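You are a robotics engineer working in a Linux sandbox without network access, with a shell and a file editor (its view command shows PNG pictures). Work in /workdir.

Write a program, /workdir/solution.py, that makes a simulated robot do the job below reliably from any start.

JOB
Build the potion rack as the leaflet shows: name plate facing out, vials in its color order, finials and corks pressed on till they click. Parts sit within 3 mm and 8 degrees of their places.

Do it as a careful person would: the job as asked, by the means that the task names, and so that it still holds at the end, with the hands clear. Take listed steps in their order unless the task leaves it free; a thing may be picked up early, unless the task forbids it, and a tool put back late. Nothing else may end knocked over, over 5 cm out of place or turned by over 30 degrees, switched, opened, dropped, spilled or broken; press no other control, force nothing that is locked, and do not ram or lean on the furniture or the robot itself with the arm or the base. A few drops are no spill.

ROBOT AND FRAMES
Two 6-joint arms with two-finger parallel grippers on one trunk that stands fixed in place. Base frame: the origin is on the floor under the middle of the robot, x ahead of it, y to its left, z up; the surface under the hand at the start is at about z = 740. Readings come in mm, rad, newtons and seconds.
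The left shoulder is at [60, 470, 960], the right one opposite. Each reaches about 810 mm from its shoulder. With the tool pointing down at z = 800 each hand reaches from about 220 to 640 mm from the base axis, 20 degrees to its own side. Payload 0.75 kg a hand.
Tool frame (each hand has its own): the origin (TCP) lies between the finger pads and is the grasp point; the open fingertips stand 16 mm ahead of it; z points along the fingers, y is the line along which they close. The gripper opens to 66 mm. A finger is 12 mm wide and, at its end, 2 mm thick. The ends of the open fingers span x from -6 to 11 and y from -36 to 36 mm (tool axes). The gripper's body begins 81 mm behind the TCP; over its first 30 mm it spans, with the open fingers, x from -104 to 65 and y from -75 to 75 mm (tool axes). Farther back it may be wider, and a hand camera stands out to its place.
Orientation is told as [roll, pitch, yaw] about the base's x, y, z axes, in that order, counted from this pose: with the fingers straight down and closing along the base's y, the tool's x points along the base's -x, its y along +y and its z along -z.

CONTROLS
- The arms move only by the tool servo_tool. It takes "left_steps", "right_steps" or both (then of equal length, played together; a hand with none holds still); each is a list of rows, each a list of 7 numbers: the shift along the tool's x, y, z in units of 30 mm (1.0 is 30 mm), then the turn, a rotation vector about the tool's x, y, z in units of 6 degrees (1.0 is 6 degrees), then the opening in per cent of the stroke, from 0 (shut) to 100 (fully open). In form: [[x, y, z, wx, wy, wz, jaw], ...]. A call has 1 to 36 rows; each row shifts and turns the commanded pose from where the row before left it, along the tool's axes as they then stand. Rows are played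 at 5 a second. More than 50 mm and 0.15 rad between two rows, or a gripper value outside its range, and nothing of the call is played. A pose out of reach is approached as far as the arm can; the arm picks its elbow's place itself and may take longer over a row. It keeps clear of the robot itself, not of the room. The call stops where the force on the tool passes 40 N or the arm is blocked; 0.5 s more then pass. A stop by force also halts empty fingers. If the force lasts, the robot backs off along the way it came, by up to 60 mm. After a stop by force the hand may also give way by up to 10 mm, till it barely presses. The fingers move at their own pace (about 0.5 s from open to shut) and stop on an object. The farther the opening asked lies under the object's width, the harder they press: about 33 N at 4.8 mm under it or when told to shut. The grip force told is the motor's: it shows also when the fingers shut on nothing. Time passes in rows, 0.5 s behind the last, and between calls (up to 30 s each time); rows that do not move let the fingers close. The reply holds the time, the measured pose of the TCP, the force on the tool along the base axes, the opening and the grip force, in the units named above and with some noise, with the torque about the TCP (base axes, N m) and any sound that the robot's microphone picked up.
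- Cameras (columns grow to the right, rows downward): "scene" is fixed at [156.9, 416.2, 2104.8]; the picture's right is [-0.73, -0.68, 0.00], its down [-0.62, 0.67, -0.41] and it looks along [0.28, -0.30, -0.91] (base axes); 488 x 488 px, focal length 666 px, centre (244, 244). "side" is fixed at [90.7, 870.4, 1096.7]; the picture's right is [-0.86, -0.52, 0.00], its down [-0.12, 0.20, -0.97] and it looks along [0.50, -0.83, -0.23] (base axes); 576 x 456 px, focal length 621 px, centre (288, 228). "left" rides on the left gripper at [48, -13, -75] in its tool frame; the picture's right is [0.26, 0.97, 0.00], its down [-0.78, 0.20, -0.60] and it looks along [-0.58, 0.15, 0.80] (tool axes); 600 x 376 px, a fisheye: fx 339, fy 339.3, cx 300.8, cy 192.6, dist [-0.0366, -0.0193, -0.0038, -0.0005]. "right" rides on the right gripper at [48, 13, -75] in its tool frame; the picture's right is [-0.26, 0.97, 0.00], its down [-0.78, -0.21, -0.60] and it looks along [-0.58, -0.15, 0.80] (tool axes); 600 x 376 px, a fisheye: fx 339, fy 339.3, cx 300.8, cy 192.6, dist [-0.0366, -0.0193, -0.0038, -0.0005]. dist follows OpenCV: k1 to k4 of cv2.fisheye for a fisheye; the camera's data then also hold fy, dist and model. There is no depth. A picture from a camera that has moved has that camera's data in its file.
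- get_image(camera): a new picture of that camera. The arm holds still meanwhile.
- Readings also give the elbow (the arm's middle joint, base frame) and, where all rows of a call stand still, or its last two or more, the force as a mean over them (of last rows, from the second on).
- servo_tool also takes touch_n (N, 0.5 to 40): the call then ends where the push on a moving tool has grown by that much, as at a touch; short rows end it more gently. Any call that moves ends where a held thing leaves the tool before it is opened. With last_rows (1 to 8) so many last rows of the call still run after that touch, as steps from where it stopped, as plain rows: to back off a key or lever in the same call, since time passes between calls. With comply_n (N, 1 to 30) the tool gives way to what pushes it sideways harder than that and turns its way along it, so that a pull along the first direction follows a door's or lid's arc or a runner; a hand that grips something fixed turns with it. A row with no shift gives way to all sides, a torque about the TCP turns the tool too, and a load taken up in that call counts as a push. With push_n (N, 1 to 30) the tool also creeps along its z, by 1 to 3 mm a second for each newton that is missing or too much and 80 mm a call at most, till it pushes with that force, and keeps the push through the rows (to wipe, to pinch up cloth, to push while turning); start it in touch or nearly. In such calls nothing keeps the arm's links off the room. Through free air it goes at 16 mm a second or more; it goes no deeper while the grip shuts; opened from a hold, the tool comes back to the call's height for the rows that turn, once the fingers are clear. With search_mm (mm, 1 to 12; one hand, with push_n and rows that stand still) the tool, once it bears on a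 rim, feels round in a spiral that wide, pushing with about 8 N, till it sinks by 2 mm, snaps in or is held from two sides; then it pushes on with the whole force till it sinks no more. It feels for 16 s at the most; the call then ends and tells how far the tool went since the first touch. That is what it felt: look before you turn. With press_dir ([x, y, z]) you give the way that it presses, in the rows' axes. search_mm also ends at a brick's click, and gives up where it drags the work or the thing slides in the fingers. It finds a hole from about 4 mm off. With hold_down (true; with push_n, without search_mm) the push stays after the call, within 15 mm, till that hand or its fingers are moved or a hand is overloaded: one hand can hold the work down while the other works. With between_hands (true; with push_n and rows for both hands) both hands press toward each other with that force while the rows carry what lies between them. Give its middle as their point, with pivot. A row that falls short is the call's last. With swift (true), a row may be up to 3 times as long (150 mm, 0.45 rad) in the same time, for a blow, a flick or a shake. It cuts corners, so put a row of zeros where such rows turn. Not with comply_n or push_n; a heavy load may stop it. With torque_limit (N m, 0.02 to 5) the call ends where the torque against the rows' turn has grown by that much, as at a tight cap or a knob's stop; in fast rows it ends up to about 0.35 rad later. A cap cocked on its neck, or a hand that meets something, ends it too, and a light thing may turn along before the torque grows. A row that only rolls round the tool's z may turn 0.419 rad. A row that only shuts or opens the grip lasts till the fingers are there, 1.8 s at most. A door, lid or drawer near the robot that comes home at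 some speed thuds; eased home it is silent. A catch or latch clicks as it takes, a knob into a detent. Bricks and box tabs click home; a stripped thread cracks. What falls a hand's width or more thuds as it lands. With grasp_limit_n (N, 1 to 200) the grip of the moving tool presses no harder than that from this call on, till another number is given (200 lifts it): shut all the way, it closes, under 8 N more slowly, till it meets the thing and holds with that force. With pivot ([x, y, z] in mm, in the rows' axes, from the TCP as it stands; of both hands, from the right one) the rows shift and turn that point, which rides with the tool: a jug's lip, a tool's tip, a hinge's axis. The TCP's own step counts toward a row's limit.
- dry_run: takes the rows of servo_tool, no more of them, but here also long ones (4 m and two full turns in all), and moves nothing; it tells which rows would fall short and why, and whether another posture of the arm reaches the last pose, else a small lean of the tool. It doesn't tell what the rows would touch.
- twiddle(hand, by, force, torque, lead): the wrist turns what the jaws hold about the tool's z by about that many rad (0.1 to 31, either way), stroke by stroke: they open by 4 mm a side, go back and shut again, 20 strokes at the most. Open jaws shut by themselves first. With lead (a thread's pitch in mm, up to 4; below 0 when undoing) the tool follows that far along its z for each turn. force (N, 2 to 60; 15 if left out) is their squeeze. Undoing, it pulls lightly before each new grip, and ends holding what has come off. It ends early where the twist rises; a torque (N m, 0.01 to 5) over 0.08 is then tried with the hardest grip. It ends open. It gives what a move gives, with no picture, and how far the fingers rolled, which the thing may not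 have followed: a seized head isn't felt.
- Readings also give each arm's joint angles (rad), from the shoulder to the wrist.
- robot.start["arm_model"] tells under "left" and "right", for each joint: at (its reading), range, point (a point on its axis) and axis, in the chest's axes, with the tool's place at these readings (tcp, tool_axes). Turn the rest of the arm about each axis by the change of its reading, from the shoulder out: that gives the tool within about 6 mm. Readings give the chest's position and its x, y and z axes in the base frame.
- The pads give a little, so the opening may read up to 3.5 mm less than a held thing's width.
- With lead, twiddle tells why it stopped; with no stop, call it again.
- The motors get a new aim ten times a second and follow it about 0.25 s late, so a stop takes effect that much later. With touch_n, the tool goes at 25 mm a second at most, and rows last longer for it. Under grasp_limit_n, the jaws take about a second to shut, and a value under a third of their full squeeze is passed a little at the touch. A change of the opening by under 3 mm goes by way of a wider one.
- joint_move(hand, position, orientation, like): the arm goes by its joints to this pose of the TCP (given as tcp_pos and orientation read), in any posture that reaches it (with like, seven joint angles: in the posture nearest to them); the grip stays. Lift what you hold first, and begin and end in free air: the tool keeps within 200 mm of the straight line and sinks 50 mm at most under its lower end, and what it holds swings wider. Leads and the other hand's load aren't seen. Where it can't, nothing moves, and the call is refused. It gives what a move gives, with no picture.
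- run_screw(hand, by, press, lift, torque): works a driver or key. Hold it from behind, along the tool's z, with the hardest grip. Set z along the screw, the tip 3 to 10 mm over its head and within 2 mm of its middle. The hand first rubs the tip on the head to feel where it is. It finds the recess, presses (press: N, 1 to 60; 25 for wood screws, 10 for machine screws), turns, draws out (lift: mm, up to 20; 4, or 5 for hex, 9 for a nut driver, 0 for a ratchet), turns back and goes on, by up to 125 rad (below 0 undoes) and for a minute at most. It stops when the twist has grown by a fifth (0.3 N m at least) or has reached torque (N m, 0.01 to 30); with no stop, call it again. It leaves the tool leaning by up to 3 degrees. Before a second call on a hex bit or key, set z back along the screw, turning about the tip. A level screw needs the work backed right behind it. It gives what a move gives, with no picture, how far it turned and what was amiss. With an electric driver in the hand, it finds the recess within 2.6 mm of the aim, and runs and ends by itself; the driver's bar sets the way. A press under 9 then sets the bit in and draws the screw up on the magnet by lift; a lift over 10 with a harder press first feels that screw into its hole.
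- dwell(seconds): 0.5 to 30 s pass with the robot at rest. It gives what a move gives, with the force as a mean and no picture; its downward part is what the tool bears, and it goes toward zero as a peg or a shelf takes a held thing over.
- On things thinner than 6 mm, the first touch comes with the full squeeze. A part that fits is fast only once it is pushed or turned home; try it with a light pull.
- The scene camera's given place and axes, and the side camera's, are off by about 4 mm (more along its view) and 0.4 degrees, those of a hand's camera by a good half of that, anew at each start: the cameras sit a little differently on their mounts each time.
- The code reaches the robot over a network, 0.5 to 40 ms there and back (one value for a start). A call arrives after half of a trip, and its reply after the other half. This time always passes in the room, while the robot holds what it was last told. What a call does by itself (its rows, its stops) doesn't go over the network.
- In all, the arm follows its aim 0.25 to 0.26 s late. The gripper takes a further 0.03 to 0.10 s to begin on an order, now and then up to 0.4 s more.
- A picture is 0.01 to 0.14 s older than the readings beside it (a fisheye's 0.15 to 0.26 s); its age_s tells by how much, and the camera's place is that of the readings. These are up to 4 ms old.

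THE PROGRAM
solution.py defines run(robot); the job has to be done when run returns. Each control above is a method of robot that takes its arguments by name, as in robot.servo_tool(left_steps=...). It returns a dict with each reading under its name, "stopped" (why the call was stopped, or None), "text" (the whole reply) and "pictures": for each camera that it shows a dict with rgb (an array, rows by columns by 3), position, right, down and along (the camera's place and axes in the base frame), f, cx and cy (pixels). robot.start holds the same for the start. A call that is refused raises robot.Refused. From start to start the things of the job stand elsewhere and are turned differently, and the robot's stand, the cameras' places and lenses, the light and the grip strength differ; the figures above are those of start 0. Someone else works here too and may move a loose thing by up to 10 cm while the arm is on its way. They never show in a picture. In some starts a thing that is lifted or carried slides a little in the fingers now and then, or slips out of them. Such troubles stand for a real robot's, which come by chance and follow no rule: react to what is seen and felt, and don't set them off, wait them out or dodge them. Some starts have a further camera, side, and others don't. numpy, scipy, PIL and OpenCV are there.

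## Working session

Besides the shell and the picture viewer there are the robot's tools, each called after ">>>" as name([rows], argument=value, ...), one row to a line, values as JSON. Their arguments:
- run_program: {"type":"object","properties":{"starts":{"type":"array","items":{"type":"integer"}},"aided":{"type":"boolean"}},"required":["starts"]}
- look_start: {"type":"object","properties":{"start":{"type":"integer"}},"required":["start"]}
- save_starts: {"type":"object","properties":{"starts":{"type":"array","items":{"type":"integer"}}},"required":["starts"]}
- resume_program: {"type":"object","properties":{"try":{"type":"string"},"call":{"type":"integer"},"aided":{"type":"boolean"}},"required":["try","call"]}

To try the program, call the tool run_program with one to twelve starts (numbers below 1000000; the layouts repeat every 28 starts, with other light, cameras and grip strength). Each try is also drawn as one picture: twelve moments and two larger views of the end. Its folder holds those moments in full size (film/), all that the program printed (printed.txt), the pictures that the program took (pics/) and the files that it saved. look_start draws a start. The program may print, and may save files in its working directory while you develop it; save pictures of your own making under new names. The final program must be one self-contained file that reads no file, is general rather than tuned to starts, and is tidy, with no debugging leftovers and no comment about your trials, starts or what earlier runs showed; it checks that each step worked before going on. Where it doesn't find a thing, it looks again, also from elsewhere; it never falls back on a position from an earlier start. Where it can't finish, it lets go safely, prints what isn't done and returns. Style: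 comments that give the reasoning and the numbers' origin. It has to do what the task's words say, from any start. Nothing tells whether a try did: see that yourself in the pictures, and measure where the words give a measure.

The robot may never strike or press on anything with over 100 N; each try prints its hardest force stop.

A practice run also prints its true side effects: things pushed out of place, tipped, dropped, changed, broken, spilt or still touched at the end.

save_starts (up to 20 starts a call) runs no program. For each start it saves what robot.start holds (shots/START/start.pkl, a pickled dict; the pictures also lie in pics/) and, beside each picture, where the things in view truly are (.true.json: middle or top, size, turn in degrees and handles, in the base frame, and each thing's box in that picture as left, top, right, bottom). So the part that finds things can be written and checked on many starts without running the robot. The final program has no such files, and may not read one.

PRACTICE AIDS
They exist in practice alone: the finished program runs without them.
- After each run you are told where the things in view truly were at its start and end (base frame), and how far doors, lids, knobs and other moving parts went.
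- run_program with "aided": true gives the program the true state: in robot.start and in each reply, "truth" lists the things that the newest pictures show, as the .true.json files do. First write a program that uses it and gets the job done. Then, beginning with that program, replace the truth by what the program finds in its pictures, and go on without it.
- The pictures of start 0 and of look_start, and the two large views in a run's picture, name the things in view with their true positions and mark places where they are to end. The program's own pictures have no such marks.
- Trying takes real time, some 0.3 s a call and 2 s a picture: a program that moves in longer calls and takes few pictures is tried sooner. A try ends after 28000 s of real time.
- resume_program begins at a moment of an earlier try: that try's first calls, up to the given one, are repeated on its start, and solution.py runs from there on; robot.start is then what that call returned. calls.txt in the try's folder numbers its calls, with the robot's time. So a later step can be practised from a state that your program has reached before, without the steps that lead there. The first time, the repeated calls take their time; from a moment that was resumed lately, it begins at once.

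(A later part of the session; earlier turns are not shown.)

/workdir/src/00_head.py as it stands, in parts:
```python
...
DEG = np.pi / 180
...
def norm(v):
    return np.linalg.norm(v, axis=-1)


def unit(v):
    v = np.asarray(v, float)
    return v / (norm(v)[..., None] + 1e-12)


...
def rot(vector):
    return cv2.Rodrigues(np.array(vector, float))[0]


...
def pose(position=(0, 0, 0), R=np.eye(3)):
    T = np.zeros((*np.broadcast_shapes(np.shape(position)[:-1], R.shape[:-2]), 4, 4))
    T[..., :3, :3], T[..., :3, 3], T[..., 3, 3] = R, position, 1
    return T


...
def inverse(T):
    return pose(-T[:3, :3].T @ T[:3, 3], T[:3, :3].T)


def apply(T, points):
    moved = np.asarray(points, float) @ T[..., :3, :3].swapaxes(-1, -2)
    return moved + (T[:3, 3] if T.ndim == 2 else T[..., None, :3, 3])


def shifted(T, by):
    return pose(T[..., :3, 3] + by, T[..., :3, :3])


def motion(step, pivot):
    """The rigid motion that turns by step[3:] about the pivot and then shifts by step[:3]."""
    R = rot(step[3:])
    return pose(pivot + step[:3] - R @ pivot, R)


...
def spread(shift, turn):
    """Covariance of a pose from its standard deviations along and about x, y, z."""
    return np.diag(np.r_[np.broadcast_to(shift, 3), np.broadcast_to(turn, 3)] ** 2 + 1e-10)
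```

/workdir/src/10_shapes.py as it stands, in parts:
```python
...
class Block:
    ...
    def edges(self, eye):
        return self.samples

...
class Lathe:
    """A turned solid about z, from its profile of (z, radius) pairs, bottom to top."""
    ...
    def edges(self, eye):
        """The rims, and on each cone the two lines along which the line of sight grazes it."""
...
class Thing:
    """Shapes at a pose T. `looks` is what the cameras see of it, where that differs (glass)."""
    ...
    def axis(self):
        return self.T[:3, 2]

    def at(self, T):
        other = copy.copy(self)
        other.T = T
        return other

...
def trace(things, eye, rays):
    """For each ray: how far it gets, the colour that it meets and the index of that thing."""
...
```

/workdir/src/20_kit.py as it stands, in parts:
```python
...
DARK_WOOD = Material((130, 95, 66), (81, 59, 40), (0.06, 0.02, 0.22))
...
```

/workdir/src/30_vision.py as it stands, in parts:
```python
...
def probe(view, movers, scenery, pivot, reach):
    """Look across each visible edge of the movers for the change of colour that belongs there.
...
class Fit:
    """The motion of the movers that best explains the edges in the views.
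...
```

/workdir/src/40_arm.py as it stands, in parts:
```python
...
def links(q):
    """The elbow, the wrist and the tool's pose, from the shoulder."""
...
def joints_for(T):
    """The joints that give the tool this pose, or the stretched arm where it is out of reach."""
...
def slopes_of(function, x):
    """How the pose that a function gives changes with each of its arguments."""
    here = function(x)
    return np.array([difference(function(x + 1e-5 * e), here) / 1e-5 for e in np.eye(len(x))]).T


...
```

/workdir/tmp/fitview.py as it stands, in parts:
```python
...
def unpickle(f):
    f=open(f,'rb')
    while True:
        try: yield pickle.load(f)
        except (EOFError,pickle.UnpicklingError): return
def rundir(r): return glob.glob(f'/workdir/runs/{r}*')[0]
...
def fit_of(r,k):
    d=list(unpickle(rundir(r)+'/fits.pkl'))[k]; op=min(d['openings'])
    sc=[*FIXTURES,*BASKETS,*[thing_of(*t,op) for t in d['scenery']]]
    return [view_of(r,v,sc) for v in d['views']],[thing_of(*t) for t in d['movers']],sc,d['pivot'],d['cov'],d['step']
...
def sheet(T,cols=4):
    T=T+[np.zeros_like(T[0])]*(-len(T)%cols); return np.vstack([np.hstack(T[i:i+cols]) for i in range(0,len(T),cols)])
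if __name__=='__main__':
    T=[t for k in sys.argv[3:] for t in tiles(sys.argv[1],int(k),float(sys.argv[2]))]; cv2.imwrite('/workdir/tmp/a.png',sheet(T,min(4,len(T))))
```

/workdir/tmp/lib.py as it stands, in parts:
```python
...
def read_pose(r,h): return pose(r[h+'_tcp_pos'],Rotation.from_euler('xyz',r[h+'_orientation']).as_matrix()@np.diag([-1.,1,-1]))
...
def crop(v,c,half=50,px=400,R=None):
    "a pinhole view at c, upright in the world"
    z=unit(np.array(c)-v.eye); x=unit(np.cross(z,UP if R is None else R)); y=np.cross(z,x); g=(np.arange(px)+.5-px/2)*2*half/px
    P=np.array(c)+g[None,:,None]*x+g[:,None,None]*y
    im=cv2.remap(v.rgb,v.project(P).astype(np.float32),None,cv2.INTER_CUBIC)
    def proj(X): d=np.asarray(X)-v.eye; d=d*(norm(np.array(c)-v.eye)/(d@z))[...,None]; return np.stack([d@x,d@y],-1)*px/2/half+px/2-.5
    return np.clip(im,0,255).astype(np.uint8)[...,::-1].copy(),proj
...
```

```bash
cd /workdir; cut -c1-190 runs/013_start11/log.txt | grep -v "  look" | head -120; cat runs/013_start3/log.txt
```

```text
  30    51 == PLAN plate [90.0 -205.0 771.0] tilt 0 right cost 0.0 pick [90.0 -208.0 789.0] h0 t0 put [-39.9 -3.2 796.0] h103 t0 SEAT 0.0s
  32    70 confirm plate fit#0 [32] share 0.52 n 22 [-0.7 0.7 -0.0 | 0.0 0.0 -0.0]
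  33    72 at [0.8 -1.0 -0.4 | -0.3 0.5 0.2]
  34    73 gripped 3.70
  39    82 measure plate 2 fit#1 [37, 39] share 0.82 n 111 [-0.5 -0.7 1.7 | -0.1 1.1 0.5]
  39    82 is [-2.3 -5.2 10.1 | -0.8 1.5 0.8] rack [0.1 -0.2 -0.0 | 0.0 0.0 -0.0] | est-true [0.2 -0.2 -0.9] tilt 1
  41    86 hover 0.9 [1.6 -0.5 0.8 | -1.0 -0.5 -0.2]
  42    89 slid [4.8 -1.6 1.9 | -3.6 -6.6 -0.3] [-0.5 -3.8 6.3]
  43    90 dip [5.3 -2.2 -0.3 | -3.6 -6.6 0.0] [0.2 -1.7 9.4]
  45    90 measure plate 2 fit#2 [44, 45] share 0.83 n 115 [0.1 -0.3 -0.1 | 3.1 -0.4 0.4]
  45    90 is [5.4 -1.2 7.7 | -0.5 -7.0 0.2] rack [0.1 -0.1 -0.0 | 0.0 0.0 0.0] | est-true [0.4 -0.1 -0.4] tilt 7
  46    94 hover 0.9 [1.3 -0.3 -0.5 | -0.5 -0.3 0.4]
  47    96 slid [-0.9 3.5 -1.1 | 1.8 6.7 -0.1] [3.6 6.0 11.0]
  48    98 dip [-0.5 2.6 -2.2 | 1.9 6.7 0.3] [-2.5 -3.3 7.6]
  49   100 down [0.9 0.7 3.3 | 0.3 -0.1 -0.0] [0.8 1.8 10.0]
  50   101 press 4 [1.1 0.7 3.3 | 0.3 -0.1 -0.0] [-3.0 -2.8 19.7]
  53   102 measure plate 2 fit#3 [52, 53] share 0.78 n 93 [-0.1 -0.5 0.5 | 4.8 0.2 0.2]
  53   102 is [0.5 2.4 3.9 | 5.1 0.1 0.2] rack [0.2 -0.2 -0.0 | 0.0 0.0 -0.1] | est-true [-0.2 -0.2 -0.1] tilt 5
  54   105 down [0.6 1.0 3.4 | 0.1 0.1 0.0] [-7.1 -8.1 14.5]
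  55   106 press 4 [0.7 1.1 3.4 | 0.1 -0.0 0.0] [-2.3 -1.9 21.9]
  58   107 measure plate 2 fit#4 [57, 58] share 0.76 n 92 [0.2 -0.4 0.5 | 5.0 0.1 -0.2]
  58   107 is [0.4 2.9 4.1 | 5.1 0.0 -0.0] rack [0.5 0.1 -0.0 | 0.0 0.0 -0.1] | est-true [-0.1 -0.5 0.0] tilt 5
  59   110 down [0.7 1.8 3.4 | 0.0 -0.5 0.0] [-5.2 -4.4 16.9]
  60   111 press 4 [0.6 1.9 3.3 | 0.3 -0.6 0.2] [2.0 1.9 24.5]
  63   112 measure plate 2 fit#5 [62, 63] share 0.76 n 86 [0.2 -0.6 0.6 | 4.9 -0.1 -0.1]
  63   112 is [0.5 3.4 4.0 | 5.2 -0.9 0.1] rack [0.7 0.2 -0.0 | 0.0 0.0 -0.1] | est-true [-0.0 -0.8 -0.1] tilt 5
  64   116 down [0.8 2.4 3.7 | 1.7 -0.9 0.2] [1.7 2.8 13.0]
  65   116 press 4 [0.6 2.1 3.7 | 1.7 -1.3 0.2] [6.0 8.0 13.7]
  68   117 measure plate 2 fit#6 [67, 68] share 0.77 n 87 [-0.1 -0.0 0.5 | 3.3 -0.4 0.4]
  68   117 is [-0.1 2.9 4.3 | 5.9 -2.4 1.0] rack [0.8 0.3 -0.0 | 0.0 0.0 -0.1] | est-true [0.0 -0.6 -0.8] tilt 6
  69   122 down [-6.0 -7.0 1.0 | 1.4 -1.2 1.0] [1.4 1.4 5.8]
  70   123 press 4 [-6.2 -7.1 0.6 | 1.3 -1.2 0.9] [0.3 1.3 7.9]
  72   124 measure plate 1 fit#7 [72] share 0.94 n 17 [-0.3 -0.7 -0.4 | -2.8 -0.4 0.2]
  72   124 is [-0.0 -2.5 0.6 | -0.5 -2.5 0.5] rack [-6.3 -6.4 -0.0 | 0.0 0.0 0.7] | est-true [-0.1 -1.2 -0.4] tilt 3
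  76   126 left [0.5 -1.0 0.2 | 0.2 -0.8 0.2] rack [-6.0 -7.0 -0.0 | 0.0 0.0 0.8] fit#8 [75, 76] share 0.86 n 135 [1.4 0.6 -0.3 | 0.7 1.7 -0.1]
  76   126 == PLAN post [-120.8 212.0 784.0] tilt 0 left cost 0.1 pick [-123.5 208.8 791.5] h49 t7 put [-11.7 116.5 800.5] h-21 t7 SEAT 0.4s
  79   137 confirm post fit#9 [79] share 0.68 n 49 [-0.2 -0.3 0.1 | -0.0 -0.0 0.0]
  80   140 at [0.2 -0.2 -0.5 | -0.3 -0.1 0.0]
  81   141 gripped 18.20
  86   153 measure post 2 fit#10 [84, 86] share 0.53 n 80 [-0.0 2.7 0.1 | 1.6 -2.3 0.0]
  86   153 is [0.7 4.1 16.0 | 2.1 -1.9 -0.0] rack [-6.2 -6.8 -0.0 | 0.0 0.0 0.9] | est-true [0.6 0.1 1.0] tilt 1
  89   157 hover 0.4 [-0.2 0.5 -0.8 | 0.1 0.3 1.9]
  90   160 slid [-0.2 0.9 -5.2 | 4.7 -3.8 1.7] [1.2 2.4 0.8]
  91   161 dip [-1.3 1.9 -8.6 | 5.1 -3.4 1.7] [-3.2 2.5 2.2]
  92   163 down [-0.6 0.8 -0.3 | 0.3 0.0 -0.1] [6.2 -6.2 -2.4]
  93   164 press 4 [-0.6 0.8 -0.9 | 0.0 0.2 0.1] [0.8 -1.7 8.0]
  96   165 measure post 2 fit#11 [95, 96] share 0.54 n 82 [-1.0 0.1 0.3 | -0.5 2.8 -0.0]
  96   165 is [0.0 0.2 0.1 | -0.4 3.1 0.0] rack [-8.0 -6.4 -0.0 | 0.0 0.0 1.5] | est-true [-0.3 -0.1 1.1] tilt 3
 100   169 left [1.7 0.4 -2.6 | -1.2 2.3 0.0] rack [-7.8 -6.4 -0.0 | 0.0 0.0 1.4] fit#12 [99, 100] share 0.65 n 103 [1.6 0.7 -2.7 | -0.9 -0.8 0.0]
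 100   169 == PLAN post [-7.7 116.6 790.3] tilt 2 left cost 0.1 pick [-11.0 114.8 798.1] h28 t4 put [-14.7 116.8 800.5] h-17 t7 SEAT 0.4s
 103   179 confirm post fit#13 [103] share 0.55 n 37 [-1.0 0.4 0.1 | 5.5 -1.6 -0.2]
 104   182 at [-0.6 -1.0 0.2 | -0.0 -0.1 -0.0]
 105   183 gripped 17.90
 110   194 measure post 2 fit#14 [108, 110] share 0.53 n 79 [-3.2 2.9 2.5 | -1.4 4.6 0.2]
 110   194 is [-5.3 3.1 21.7 | -1.5 4.8 0.0] rack [-8.1 -5.9 -0.0 | 0.0 0.0 1.4] | est-true [-0.7 0.1 1.6] tilt 3
 112   198 hover 0.5 [-0.3 -0.6 0.3 | -0.0 0.7 -0.2]
 113   200 slid [2.8 -0.1 1.9 | 4.5 -3.8 -0.7] [-0.2 2.3 6.8]
 114   202 dip [2.9 -0.6 1.9 | 4.4 -3.8 -0.7] [-4.1 5.3 8.3]
 115   202 measure post 1 fit#15 [115] share 0.51 n 39 [0.2 0.0 0.4 | 0.9 -0.0 0.0]
 115   202 is [5.0 -1.9 10.7 | 5.3 -3.9 -0.0] rack [-8.9 -4.0 -0.0 | 0.0 0.0 2.0] | est-true [-0.5 -1.0 1.4] tilt 8
 117   206 hover 0.5 [0.1 0.3 1.0 | 0.1 -0.1 1.6]
 118   208 slid [-1.3 -2.9 1.0 | -4.0 4.4 1.9] [-7.5 5.8 5.9]
 119   210 dip [-1.1 -3.0 1.0 | -3.9 4.2 2.0] [-2.8 1.9 10.5]
 121   210 measure post 2 fit#16 [120, 121] share 0.58 n 83 [-0.1 -0.0 0.7 | 0.6 0.3 -0.0]
 121   210 is [-1.4 -2.4 10.8 | -3.3 4.5 0.0] rack [-8.8 -4.1 -0.0 | 0.0 0.0 2.0] | est-true [0.1 0.3 1.6] tilt 4
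 126   216 hover 1.7 [-0.6 -1.4 3.5 | -0.6 0.2 1.7]
 127   219 slid [2.2 0.4 2.0 | 4.3 -4.1 1.3] [-1.2 3.6 7.8]
 128   221 dip [2.2 0.2 2.0 | 4.2 -4.1 1.2] [-2.7 2.8 9.8]
 129   221 measure post 1 fit#17 [129] share 0.57 n 44 [0.2 0.3 -1.1 | 0.3 -0.4 -0.0]
 129   221 is [2.3 0.4 10.0 | 4.6 -4.5 -0.0] rack [-8.6 -4.0 -0.0 | 0.0 0.0 2.0] | est-true [-0.1 -0.4 0.8] tilt 8
 131   225 hover 0.7 [0.8 0.6 0.7 | 0.1 -0.3 1.0]
 132   227 slid [-1.5 -0.4 -3.0 | -3.9 4.6 1.5] [-4.2 0.7 1.0]
 133   229 dip [-2.2 -0.2 -6.1 | -3.5 4.7 1.3] [-0.9 0.9 2.8]
 134   231 down [-1.2 -0.1 -0.3 | 0.2 0.3 -0.3] [-1.6 1.8 2.1]
 135   232 press 4 [-1.0 -0.4 -0.8 | 0.3 0.0 0.1] [-1.9 0.7 7.4]
 139   235 measure post 2 fit#18 [137, 139] share 0.67 n 85 [0.3 0.3 0.4 | 0.3 -0.8 -0.1]
 139   235 is [0.2 -0.5 0.1 | 0.6 -0.7 -0.0] rack [-8.9 -3.7 -0.0 | 0.0 0.0 2.0] | est-true [-0.5 -0.6 1.1] tilt 1
 144   243 left [4.9 1.0 -0.0 | 1.9 -5.5 -0.0] rack [-8.9 -3.6 -0.0 | 0.0 0.0 2.0] fit#19 [143, 144] share 0.41 n 30 [2.2 0.8 -0.3 | 1.4 -4.8 -0.1]
 144   243 == PLAN post [-11.3 118.2 792.8] tilt 5 left cost 0.1 pick [-13.8 117.3 800.9] h-160 t1 put [-11.3 118.0 801.3] h-11 t7 SEAT 0.3s
 146   247 confirm post fit#20 [146] share 0.36 n 34 [1.5 -0.9 0.0 | -3.1 0.4 -0.3]
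 147   250 at [-0.3 0.5 0.4 | 0.3 -0.0 0.1]
 148   251 gripped 18.10
 154   270 measure post 2 fit#21 [152, 154] share 0.56 n 92 [2.7 -0.7 1.3 | -1.5 -5.2 -0.0]
 154   270 is [2.9 -0.1 19.2 | -1.5 -5.2 -0.0] rack [-8.6 -3.9 -0.0 | 0.0 0.0 2.0] | est-true [-0.1 -0.1 2.1] tilt 4
 155   272 hover 0.6 [-0.3 -0.7 0.0 | -0.0 -0.2 -0.1]
 156   275 slid [2.5 0.2 2.1 | 4.3 -4.5 0.1] [-1.3 3.1 6.5]
 157   276 dip [2.4 0.0 2.0 | 4.4 -4.2 0.1] [-7.6 8.5 7.3]
 159   276 measure post 2 fit#22 [158, 159] share 0.56 n 92 [0.2 -0.3 -0.7 | -0.7 -0.4 -0.1]
 159   276 is [2.5 -0.7 10.8 | 3.6 -4.6 -0.0] rack [-8.5 -4.2 -0.0 | 0.0 0.0 2.0] | est-true [0.2 -1.0 1.6] tilt 6
 160   280 hover 1.0 [-0.9 -1.2 0.8 | -0.3 0.1 -0.1]
 161   282 slid [-2.3 -3.7 1.8 | -4.4 5.0 -0.1] [-6.6 5.5 5.4]
 162   284 dip [-1.8 -3.5 1.6 | -4.3 4.9 0.1] [-5.8 6.1 8.5]
 164   284 measure post 2 fit#23 [163, 164] share 0.57 n 94 [-0.6 -0.0 0.7 | -0.0 -0.7 0.0]
 164   284 is [-1.9 -3.6 11.1 | -4.4 4.3 0.0] rack [-8.3 -4.2 -0.0 | 0.0 0.0 2.0] | est-true [-0.1 -0.4 1.9] tilt 7
 166   288 hover 0.5 [0.1 -0.6 0.9 | -0.0 0.1 1.1]
 167   290 slid [-0.7 -1.1 -5.8 | 4.6 -3.8 0.7] [4.6 -3.2 3.0]
 168   292 dip [-0.9 -1.0 -7.7 | 4.6 -3.6 0.8] [-3.3 3.8 4.7]
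 169   294 down [-0.4 -1.3 0.8 | -0.3 -0.2 -0.4] [4.3 -4.1 -2.2]
 170   295 press 4 [-0.8 -0.9 0.5 | -0.2 -0.0 -0.2] [-6.9 5.8 8.1]
 174   297 measure post 2 fit#24 [172, 174] share 0.65 n 107 [0.1 0.2 -0.2 | 0.4 -0.0 0.0]
 174   297 is [0.7 -0.7 0.6 | 0.3 0.1 -0.0] rack [-9.0 -4.3 -0.0 | 0.0 0.0 2.3] | est-true [-0.1 -1.3 2.6] tilt 2
 178   301 left [0.3 -0.3 -0.9 | -0.2 -0.2 0.0] rack [-9.0 -4.2 -0.0 | 0.0 0.0 2.2] fit#25 [177, 178] share 0.58 n 99 [-0.6 0.8 -1.5 | -0.5 -0.3 -0.0]
 178   301 == PLAN post [63.8 14.0 784.0] tilt 0 right cost 1.0 pick [58.9 12.2 790.9] h19 t14 put [-9.5 -125.7 799.9] h-5 t14 SEAT 0.1s
 181   310 confirm post fit#26 [181] share 0.77 n 30 [-0.6 -0.1 0.0 | 0.0 0.0 0.0]
 182   314 at [0.2 1.2 -1.0 | -0.0 -0.1 -0.2]
 183   314 gripped 18.10
 188   324 measure post 2 fit#27 [186, 188] share 0.67 n 76 [0.4 1.3 1.6 | 2.8 1.7 -0.1]
 188   324 is [-1.9 1.8 20.2 | 2.5 1.9 -0.0] rack [-9.2 -4.1 -0.0 | 0.0 0.0 2.2] | est-true [-0.4 0.3 2.2] tilt 1
 189   327 hover 1.0 [0.7 -0.1 -1.2 | 0.3 0.3 -0.4]
 190   330 slid [4.5 -2.5 1.9 | -5.7 -3.2 0.1] [-0.9 -3.5 8.8]
 191   331 dip [5.2 -1.5 1.9 | -5.6 -3.4 0.3] [-2.9 -2.1 12.8]
 193   331 measure post 2 fit#28 [192, 193] share 0.71 n 70 [-0.2 0.1 0.0 | 0.0 0.5 -0.1]
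 193   331 is [4.8 -1.2 10.8 | -5.7 -2.9 0.0] rack [-9.1 -4.0 -0.0 | 0.0 0.0 2.2] | est-true [-0.2 0.2 1.6] tilt 9
 195   335 hover 0.4 [0.5 0.6 0.5 | -0.3 -0.4 0.7]
 196   338 slid [0.7 3.2 1.5 | 4.4 3.3 0.7] [-6.7 -1.5 7.1]
 197   339 dip [1.2 2.9 1.2 | 4.2 3.2 0.6] [-7.5 -4.7 12.0]
 199   339 measure post 2 fit#29 [198, 199] share 0.74 n 75 [0.3 0.1 -0.0 | 0.1 1.2 0.0]
 199   339 is [0.2 3.5 10.2 | 4.4 4.5 -0.0] rack [-8.8 -4.2 -0.0 | 0.0 0.0 2.2] | est-true [-0.3 0.8 2.0] tilt 4
 203   346 hover 0.4 [-0.1 0.5 0.3 | 0.3 0.1 0.2]
 204   348 slid [2.2 -2.3 1.4 | -5.6 -3.4 0.7] [-2.5 -4.1 9.9]
   3     5   look left board 0.77 n 272 rack 0.99 n 208 [-6.4 0.8 -2.9 | 0.8 2.7 3.7] slid [-0.3 0.0 0.0]
   5     9   look left board 0.84 n 597 rack 1.00 n 282 [2.6 0.1 1.4 | -0.3 0.2 0.1] slid [0.1 0.0 -0.0]
   7    11   look left board 0.89 n 543 rack 0.99 n 190 [-1.1 2.0 1.2 | -0.3 -0.1 -0.0] slid [-0.0 -0.0 0.0]
  13    23   look left board 0.90 n 549 rack 1.00 n 234 [1.6 -2.0 -0.6 | -0.3 -0.0 0.1] slid [0.1 -0.0 -0.0]
```

```bash
cd /workdir; cat > tmp/t56.py <<'E'
exec(open('/workdir/tmp/fitview.py').read().split("if __name__")[0])
for r in sys.argv[1:]:
    C={e['n']:e for e in unpickle(rundir(r)+'/calls.pkl')}
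    for l in open(rundir(r)+'/log.txt'):
        w=l.split()
        if w[2]!='slid': continue
        n=int(w[0]); e=C[n]; h='left' if 'left_steps' in e['args'] else 'right'; sh=np.array([60,470 if h=='left' else -470,960.])
        def Q(e): return joints_for(shifted(read_pose(e['r'],h),-sh))
        m=n-1
        while C[m]['name']!='servo_tool': m-=1
        q0,q1=Q(C[m]),Q(e)
        J=slopes_of(lambda q:links(q)[2],q1); W=np.r_[e['r'][h+'_ft_force'],1000*np.array(e['r'][h+'_moment'])]
        J0=slopes_of(lambda q:links(q)[2],q0); W0=np.r_[C[m]['r'][h+'_ft_force'],1000*np.array(C[m]['r'][h+'_moment'])]
        T=links(q0)[2]
        for row in e['args'][h+'_steps']: T=T@pose(np.array(row[:3])*30,rot(np.array(row[3:6])*6*DEG))
        print(n,h[0],'dq',(q1-q0)/DEG,'dcmd',((joints_for(T)-q0)/DEG)[:2],'tau',J.T@W/1000,'before',(J0.T@W0/1000)[:3],' '.join(w[3:6]))
E
OMP_NUM_THREADS=1 timeout 500 python3 tmp/t56.py 013_start4 013_start6 013_start11 | sed 's/  */ /g'
```

```text
45 r dq [ 0.18 0.44 0.09 -0.57 -0.48 0.73] dcmd [0.77 2.91] tau [-1.12 -3.67 -1.78 0.04 -0.21 0.04] before [-0.03 0.23 -1.42] [4.4 -1.9 1.0
51 r dq [-0.35 0.83 0. 0.2 0.12 -0.08] dcmd [-0.86 1.02] tau [ 1.01 -0.75 0.07 0.31 0.53 0.01] before [0.71 0.57 1.87] [-0.4 0.0 -2.4
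77 l dq [-0.3 0.64 -0.42 0.5 0.3 -0.16] dcmd [-1.07 1.39] tau [ 1.21 -3.51 -0.64 0.57 1.13 -0.04] before [-0.2 0.78 1.64] [3.1 1.0 1.6
85 l dq [ 0.25 1.13 -0.13 -0.27 -0.17 0.02] dcmd [1.04 2.72] tau [-1.49 -0.01 1.22 -0.39 1.02 0.04] before [ 0.13 -0.07 -1.67] [-1.0 -1.1 -4.3
107 l dq [-0.24 0.89 -1.31 0.34 0.83 -0.22] dcmd [-1.03 1.07] tau [ 0.44 -7.01 -4.03 0.44 -0.06 -0.03] before [0.47 0.57 2.04] [4.6 0.7 3.0
112 l dq [ 0.66 0.8 -0.4 -0.51 0.34 -0.21] dcmd [1.1 3.22] tau [-0.81 -4.96 -1.28 -0.71 1.45 0.01] before [0.07 0.9 0.02] [-0.5 0.1 0.6
56 r dq [ 0. 0.2 0.58 -0.17 -0.49 0.52] dcmd [0.9 2.87] tau [-1.37 -3.02 -0.73 -0.21 0.4 0.1 ] before [-0.33 0.27 -1.85] [2.4 -4.4 -0.6
61 r dq [-0.17 0.97 -0.43 0.23 -0.03 0.6 ] dcmd [-0.94 0.99] tau [ 1.38 -1.1 0.33 0.45 0.92 -0. ] before [0.6 0.94 2.18] [-1.1 1.9 -0.6
66 r dq [ 0.08 0.37 0.23 -0.67 -0.33 0.63] dcmd [0.89 2.81] tau [-1.28 -3.41 -1.47 -0.23 0.03 0.02] before [-0.31 0.14 -2.06] [2.8 -4.9 -0.4
71 r dq [-0.54 1.02 -0.4 0.53 0.29 -0.14] dcmd [-0.89 0.91] tau [ 0.79 -1.66 -1.51 0.45 -0.63 -0. ] before [0.3 1.36 2.42] [0.0 -0.3 -2.0
96 r dq [ 0.27 0.19 0.22 -0.75 -0.39 0.3 ] dcmd [1.08 1.05] tau [-1.25 -4.15 -1.95 -0.77 0.27 0.02] before [-0.12 -0.8 0.14] [2.3 -2.3 1.2
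100 r dq [-0.2 0.94 0.34 0.54 -0.82 -0.1 ] dcmd [-0.93 2.89] tau [ 1.4 -1.06 -1.14 0.4 -0.45 -0.01] before [-0.03 0.55 -0.88] [-3.5 3.9 -5.4
128 r dq [ 1.16 0.96 -0.31 -0.14 0.14 0.08] dcmd [1.02 2.95] tau [-0.35 -2.11 0.52 -0.19 1.42 0.01] before [-0.02 0.18 -1.77] [-5.2 4.5 -3.3
42 r dq [ 0.09 0.96 -0.95 -0.09 0.6 0.19] dcmd [1.13 3.17] tau [-1.33 -3.13 -0.97 -0.38 0.5 0.08] before [0.17 1.4 0.26] [4.8 -1.6 1.9
47 r dq [-0.18 0.81 -0.3 0.62 -0.21 0.21] dcmd [-0.91 1.25] tau [ 0.93 -6.92 -4.42 0.48 -0.77 -0.01] before [0.31 0.9 2.13] [-0.9 3.5 -1.1
90 l dq [-0.39 0.75 0.42 0.25 -0.77 -0.32] dcmd [-0.97 1.21] tau [ 1.49 -0.38 -0.03 0.48 0.14 -0.02] before [0.57 0.57 2.08] [-0.2 0.9 -5.2
113 l dq [-0.21 0.54 -0.29 0.38 -0.11 0.06] dcmd [-0.91 1.3 ] tau [ 0.87 -3.65 -1.53 0.53 0.3 -0.01] before [0.22 0.84 2.41] [2.8 -0.1 1.9
118 l dq [ 0.05 0.69 -0.34 -0.01 -0.04 -0.26] dcmd [0.89 2.87] tau [-0.8 -2.07 0.91 -0.32 1.57 -0.01] before [0.31 1.86 0.63] [-1.3 -2.9 1.0
127 l dq [-0.18 0.84 -0.29 0.45 -0.03 0.04] dcmd [-0.97 3.16] tau [ 0.97 -3.94 -1.33 0.64 0.59 0.02] before [-0.16 1.01 -0.14] [2.2 0.4 2.0
132 l dq [ 0.21 0.78 0.21 -0.24 -0.4 -0.25] dcmd [0.92 2.81] tau [-1.49 -0.19 0.59 -0.5 0.49 0.01] before [-0.14 -0.42 -2.39] [-1.5 -0.4 -3.0
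156 l dq [-0.14 0.43 -0.23 0.15 -0.05 -0.32] dcmd [-0.99 0.94] tau [ 0.73 -3.21 -1. 0.42 0.73 -0. ] before [0.2 1.06 2.21] [2.5 0.2 2.1
161 l dq [ 0.21 0.73 -0.63 -0.3 0.35 0.23] dcmd [0.92 0.94] tau [-0.53 -1.82 0.64 -0.28 1.76 0. ] before [0.09 0.87 1.97] [-2.3 -3.7 1.8
167 l dq [-0.43 1.26 -0.18 -0.01 -0.4 -0.17] dcmd [-0.98 1.51] tau [ 0.67 -2.54 -2.19 0.37 -1. -0.01] before [0.58 1.86 2.7 ] [-0.7 -1.1 -5.8
190 r dq [ 0.26 0.6 -0.53 -0.8 0.59 0.04] dcmd [1.01 1.12] tau [-1.26 -3.88 -1.27 -0.7 0.7 0.04] before [ 0.01 -0.09 1.02] [4.5 -2.5 1.9
196 r dq [-0.2 0.73 -0.54 0.14 0.3 -0.31] dcmd [-1.02 2.72] tau [ 1.25 -2.59 0.31 0.35 0.92 -0.04] before [0.09 1.46 0.34] [0.7 3.2 1.5
204 r dq [ 0.32 0.54 0.06 -1.06 0.09 0.55] dcmd [1.07 2.92] tau [-0.98 -4.26 -1.09 -0.66 0.82 -0.01] before [-0.22 1.58 0.42] [2.2 -2.3 1.4
212 r dq [-0.16 0.27 -0.12 0.35 -0.1 -0.27] dcmd [-1.2 2.66] tau [ 1.06 -5.25 -2.08 0.11 0.11 -0.03] before [ 0.46 0.86 -0.59] [-0.9 3.8 2.5
218 r dq [ 0.19 0.73 -0.36 -0.56 0.35 0.36] dcmd [1.2 1.28] tau [-1.3 -3.73 -0.75 -0.65 1.09 0.01] before [0.07 0.19 1.33] [2.4 -2.4 1.5
226 r dq [-0.26 0.89 -0.01 0.12 -0.28 0.32] dcmd [-0.99 2.66] tau [ 1.27 -1.23 -0.85 0.43 -0.25 0.05] before [ 0.17 0.2 -1.16] [-1.1 0.7 -2.7
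252 r dq [ 0.08 0.74 -0.45 -0.12 0.34 0.12] dcmd [1.12 2.87] tau [-0.6 -4.32 -0.73 -0.32 1.39 0.03] before [-0.11 0.29 -1.08] [2.7 -2.5 1.6
257 r dq [-0.28 0.47 -0.36 0.73 0.11 -0.27] dcmd [-1.04 1.46] tau [ 0.52 -5.12 -2.1 0.55 0.64 -0.04] before [0.45 0.19 1.61] [0.5 5.1 1.7
262 r dq [ 0.17 0.46 -0.06 -0.36 -0.02 0.04] dcmd [1.06 2.86] tau [-1.02 -5.31 -1.29 -0.51 1.19 -0.02] before [-0.22 0.74 -0.28] [3.1 -3.0 1.3
269 r dq [-0.25 0.67 -0.64 0.1 0.57 -0.27] dcmd [-1.13 1.24] tau [ 0.32 -3.39 -1.39 0.41 0.54 -0.02] before [0.32 0.06 0.31] [-0.3 1.7 1.0
278 r dq [ 0.15 0.55 -0.08 -0.29 0.11 0.18] dcmd [1.16 2.85] tau [-1.55 -3.86 -1.73 -0.66 0.38 0.03] before [ 0.05 0.23 -1.18] [1.6 -3.3 1.2
283 r dq [-0.2 0.72 -0.39 0.38 0.35 0.01] dcmd [-1.01 1.39] tau [ 1.09 -3.77 -0.74 0.63 1.18 0.01] before [-0.05 -0.31 1.15] [-1.1 4.2 1.5
289 r dq [ 0.53 1.18 -0.16 0.03 0.29 -0.04] dcmd [1.16 2.83] tau [-0.85 -0.91 -0.3 -0.4 0.19 0. ] before [-0.1 0.76 -0.89] [-2.6 0.2 -4.3
```

```bash
cd /workdir; cat > tmp/t57.py <<'E'
exec(open('/workdir/tmp/fitview.py').read().split("if __name__")[0])
out=[]
for r,k in (('013_start4',6),('013_start4',11),('013_start6',10),('013_start11',14),('013_start11',27),('013_start11',26)):
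    V,M,S,p,cov,step=fit_of(r,k); t=M[0].at(motion(step,p)@M[0].T)
    for v in V:
        im,proj=crop(v,t.centre,42,400,R=t.axis); im=(255*(im/255)**.7).astype(np.uint8)
        e=t.looks[0].edges(apply(inverse(t.T),v.eye)); P=apply(t.T,e[:,:3]); P=P[trace([t],v.eye,unit(P-v.eye))[0]>norm(P-v.eye)-1]
        for q in proj(P): cv2.circle(im,tuple(np.rint(q).astype(int)),0,(0,255,255),-1)
        cv2.putText(im,'%s %d'%(r[9:],v.n),(3,14),0,.5,(0,255,255)); out.append(im)
cv2.imwrite('/workdir/tmp/a.png',sheet(out,4))
E
OMP_NUM_THREADS=1 timeout 500 python3 tmp/t57.py
```

```text
(no output)
```

View /workdir/tmp/a.png

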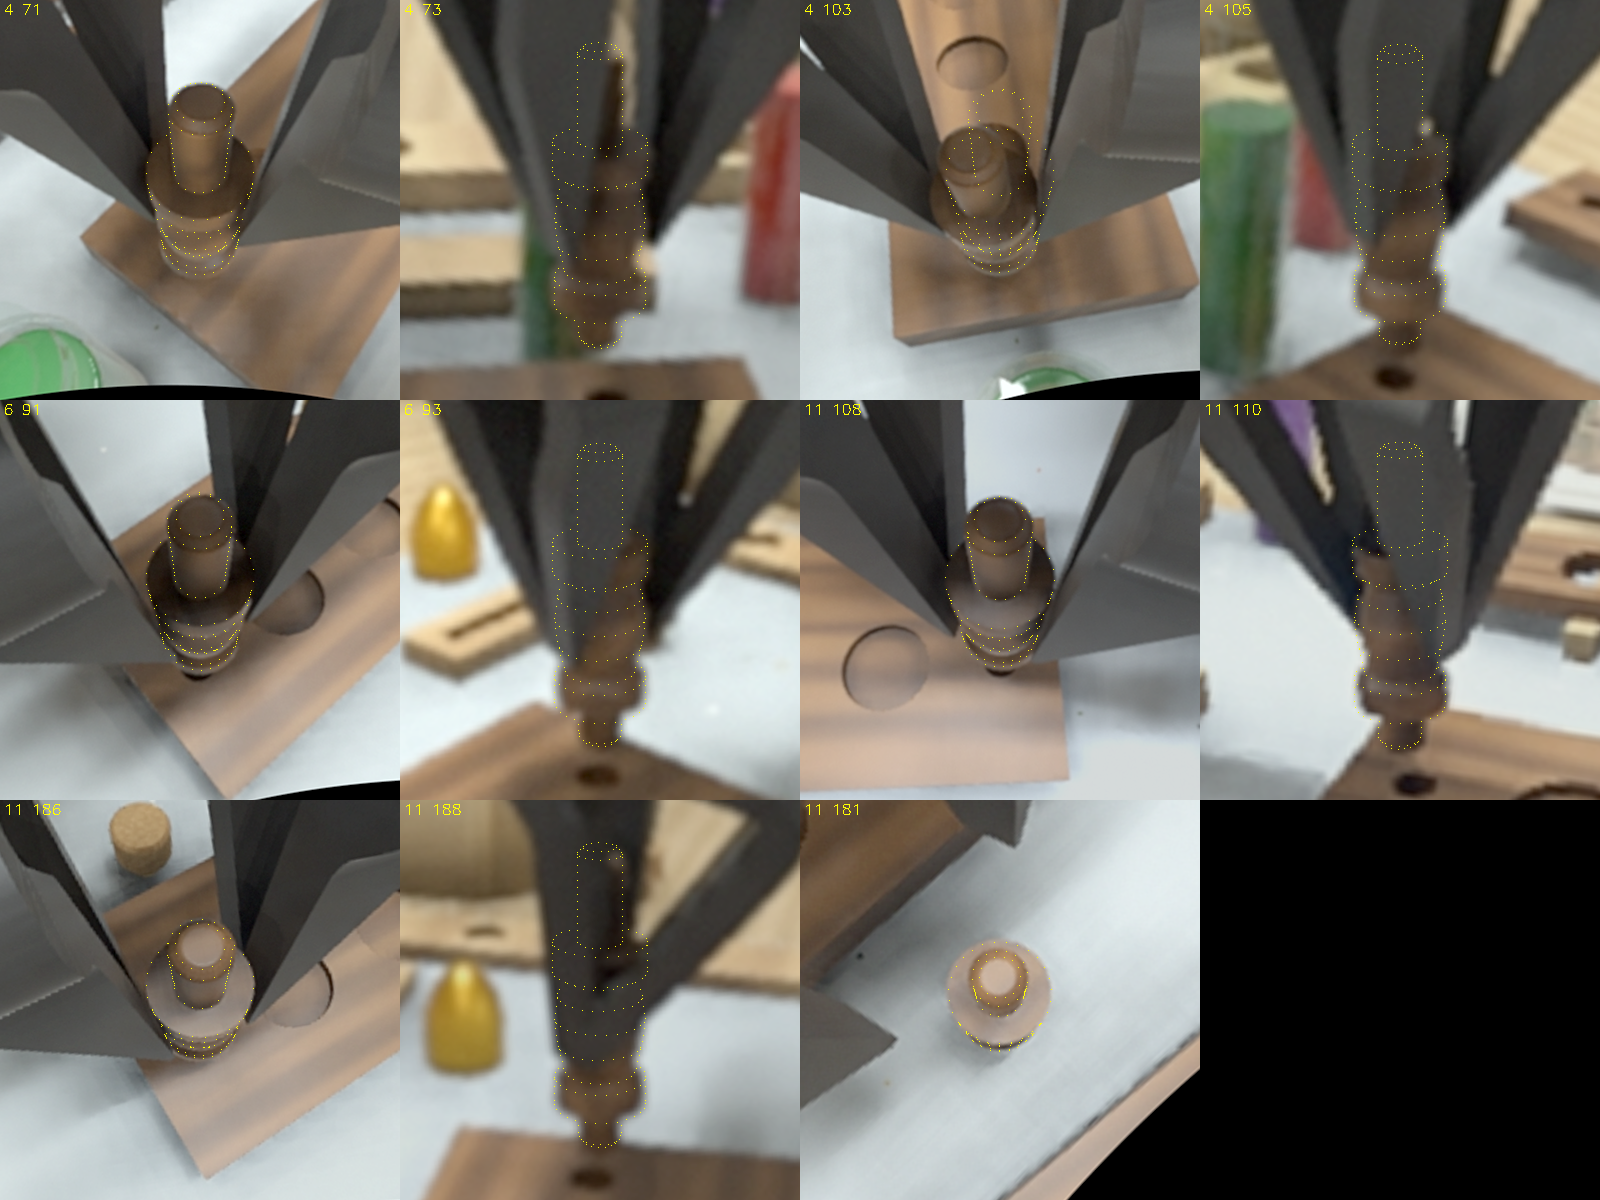

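```bash
cd /workdir; cat > tmp/t58.py <<'E'
exec(open('/workdir/tmp/fitview.py').read().split("if __name__")[0])
G=[]
for r,ks in (('013_start4',(5,6,7,8)),('013_start6',(9,10,12,15)),('013_start11',(9,10,11,14,16,18,21,22,24,26,27,28))):
    for k in ks:
        V,M,S,p,cov,step=fit_of(r,k); G.append((V,motion(step,p)@M[0].T,S,k))
def prof(p):
    r0,c0,rt,L,R1,z1,n1,zb,rb,n2,z2,R2,z3,ru,c1,r1=p
    return [(0,r0),(c0,rt),(L,rt),(L,R1),(z1,R1),(z1+1.5,n1),((z1+1.5+zb)/2,.3*n1+.7*rb),(zb,rb),((z2-1.5+zb)/2,.3*n2+.7*rb),(z2-1.5,n2),(z2,R2),(z3,R2),(z3,ru),(66-c1,ru),(66,r1)]
names='r0,c0,rt,L,R1,z1,n1,zb,rb,n2,z2,R2,z3,ru,c1,r1'.split(',')
p=np.array([3.6,1.2,4.6,11,9.8,17.5,7.6,30,9.6,7.4,41.5,9.8,48,4.6,1.4,3.4])
def score(p,refit=False):
    P=Thing('post',[Lathe(prof(p),DARK_WOOD)]); tot=0; n=0; out=[]
    for i,(V,T,S,k) in enumerate(G):
        t=P.at(T); stands=abs(t.axis[2])>.99999
        if refit:
            f=Fit(V,[t],S,t.centre,spread((1,1,0 if stands else 1.5),0 if stands else 2*DEG)); G[i]=(V,f.M@T,S,k); out.append((f.share,f.step[2])); t=P.at(f.M@T)
        for v in V:
            m=probe(v,[t],S,t.centre,2)[1]
            if len(m):
                off=np.linspace(-2,2,m.shape[1]); m=np.clip(m,0,1.2); w=np.maximum(m-0.5*m.max(1,keepdims=True),0); c=(w*off).sum(1)/(w.sum(1)+1e-6)
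                tot+=(np.minimum(m.max(1),.6)/.6*np.exp(-c**2/.72)-.25).sum(); n+=len(m)
    if refit: print('share/dz',np.mean(out,0),n)
    return tot
for it in range(3):
    best=score(p,True)
    for i in range(len(p)):
        d=(.6 if names[i][0] in 'zLc' else .3)/(1+it*.5)
        for sg in(1,-1):
            moved=False
            for _ in range(4):
                q=p.copy(); q[i]+=sg*d; s=score(q)
                if s>best+.5: best,p,moved=s,q,True
                else: break
            if moved: break
    print('%.0f'%best,dict(zip(names,p.round(1).tolist())),flush=True)
score(p,True)
E
OMP_NUM_THREADS=1 timeout 570 python3 tmp/t58.py
```

```text
share/dz [ 0.57 -1.4 ] 2546
470 {'r0': 3.6, 'c0': 1.2, 'rt': 4.6, 'L': 11.0, 'R1': 9.8, 'z1': 17.5, 'n1': 7.6, 'zb': 31.2, 'rb': 9.6, 'n2': 7.4, 'z2': 40.3, 'R2': 9.8, 'z3': 48.0, 'ru': 4.6, 'c1': 1.4, 'r1': 3.4}
share/dz [ 0.58 -0.15] 2584
484 {'r0': 3.6, 'c0': 1.6, 'rt': 4.6, 'L': 11.4, 'R1': 9.8, 'z1': 17.5, 'n1': 7.6, 'zb': 31.6, 'rb': 9.6, 'n2': 7.4, 'z2': 40.3, 'R2': 9.8, 'z3': 48.0, 'ru': 4.6, 'c1': 1.4, 'r1': 3.4}
share/dz [ 0.59 -0.08] 2600
502 {'r0': 3.6, 'c0': 1.6, 'rt': 4.6, 'L': 11.4, 'R1': 9.8, 'z1': 17.5, 'n1': 7.6, 'zb': 31.6, 'rb': 9.6, 'n2': 7.2, 'z2': 40.6, 'R2': 9.8, 'z3': 47.7, 'ru': 4.6, 'c1': 1.4, 'r1': 3.4}
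share/dz [0.59 0.02] 2599
```

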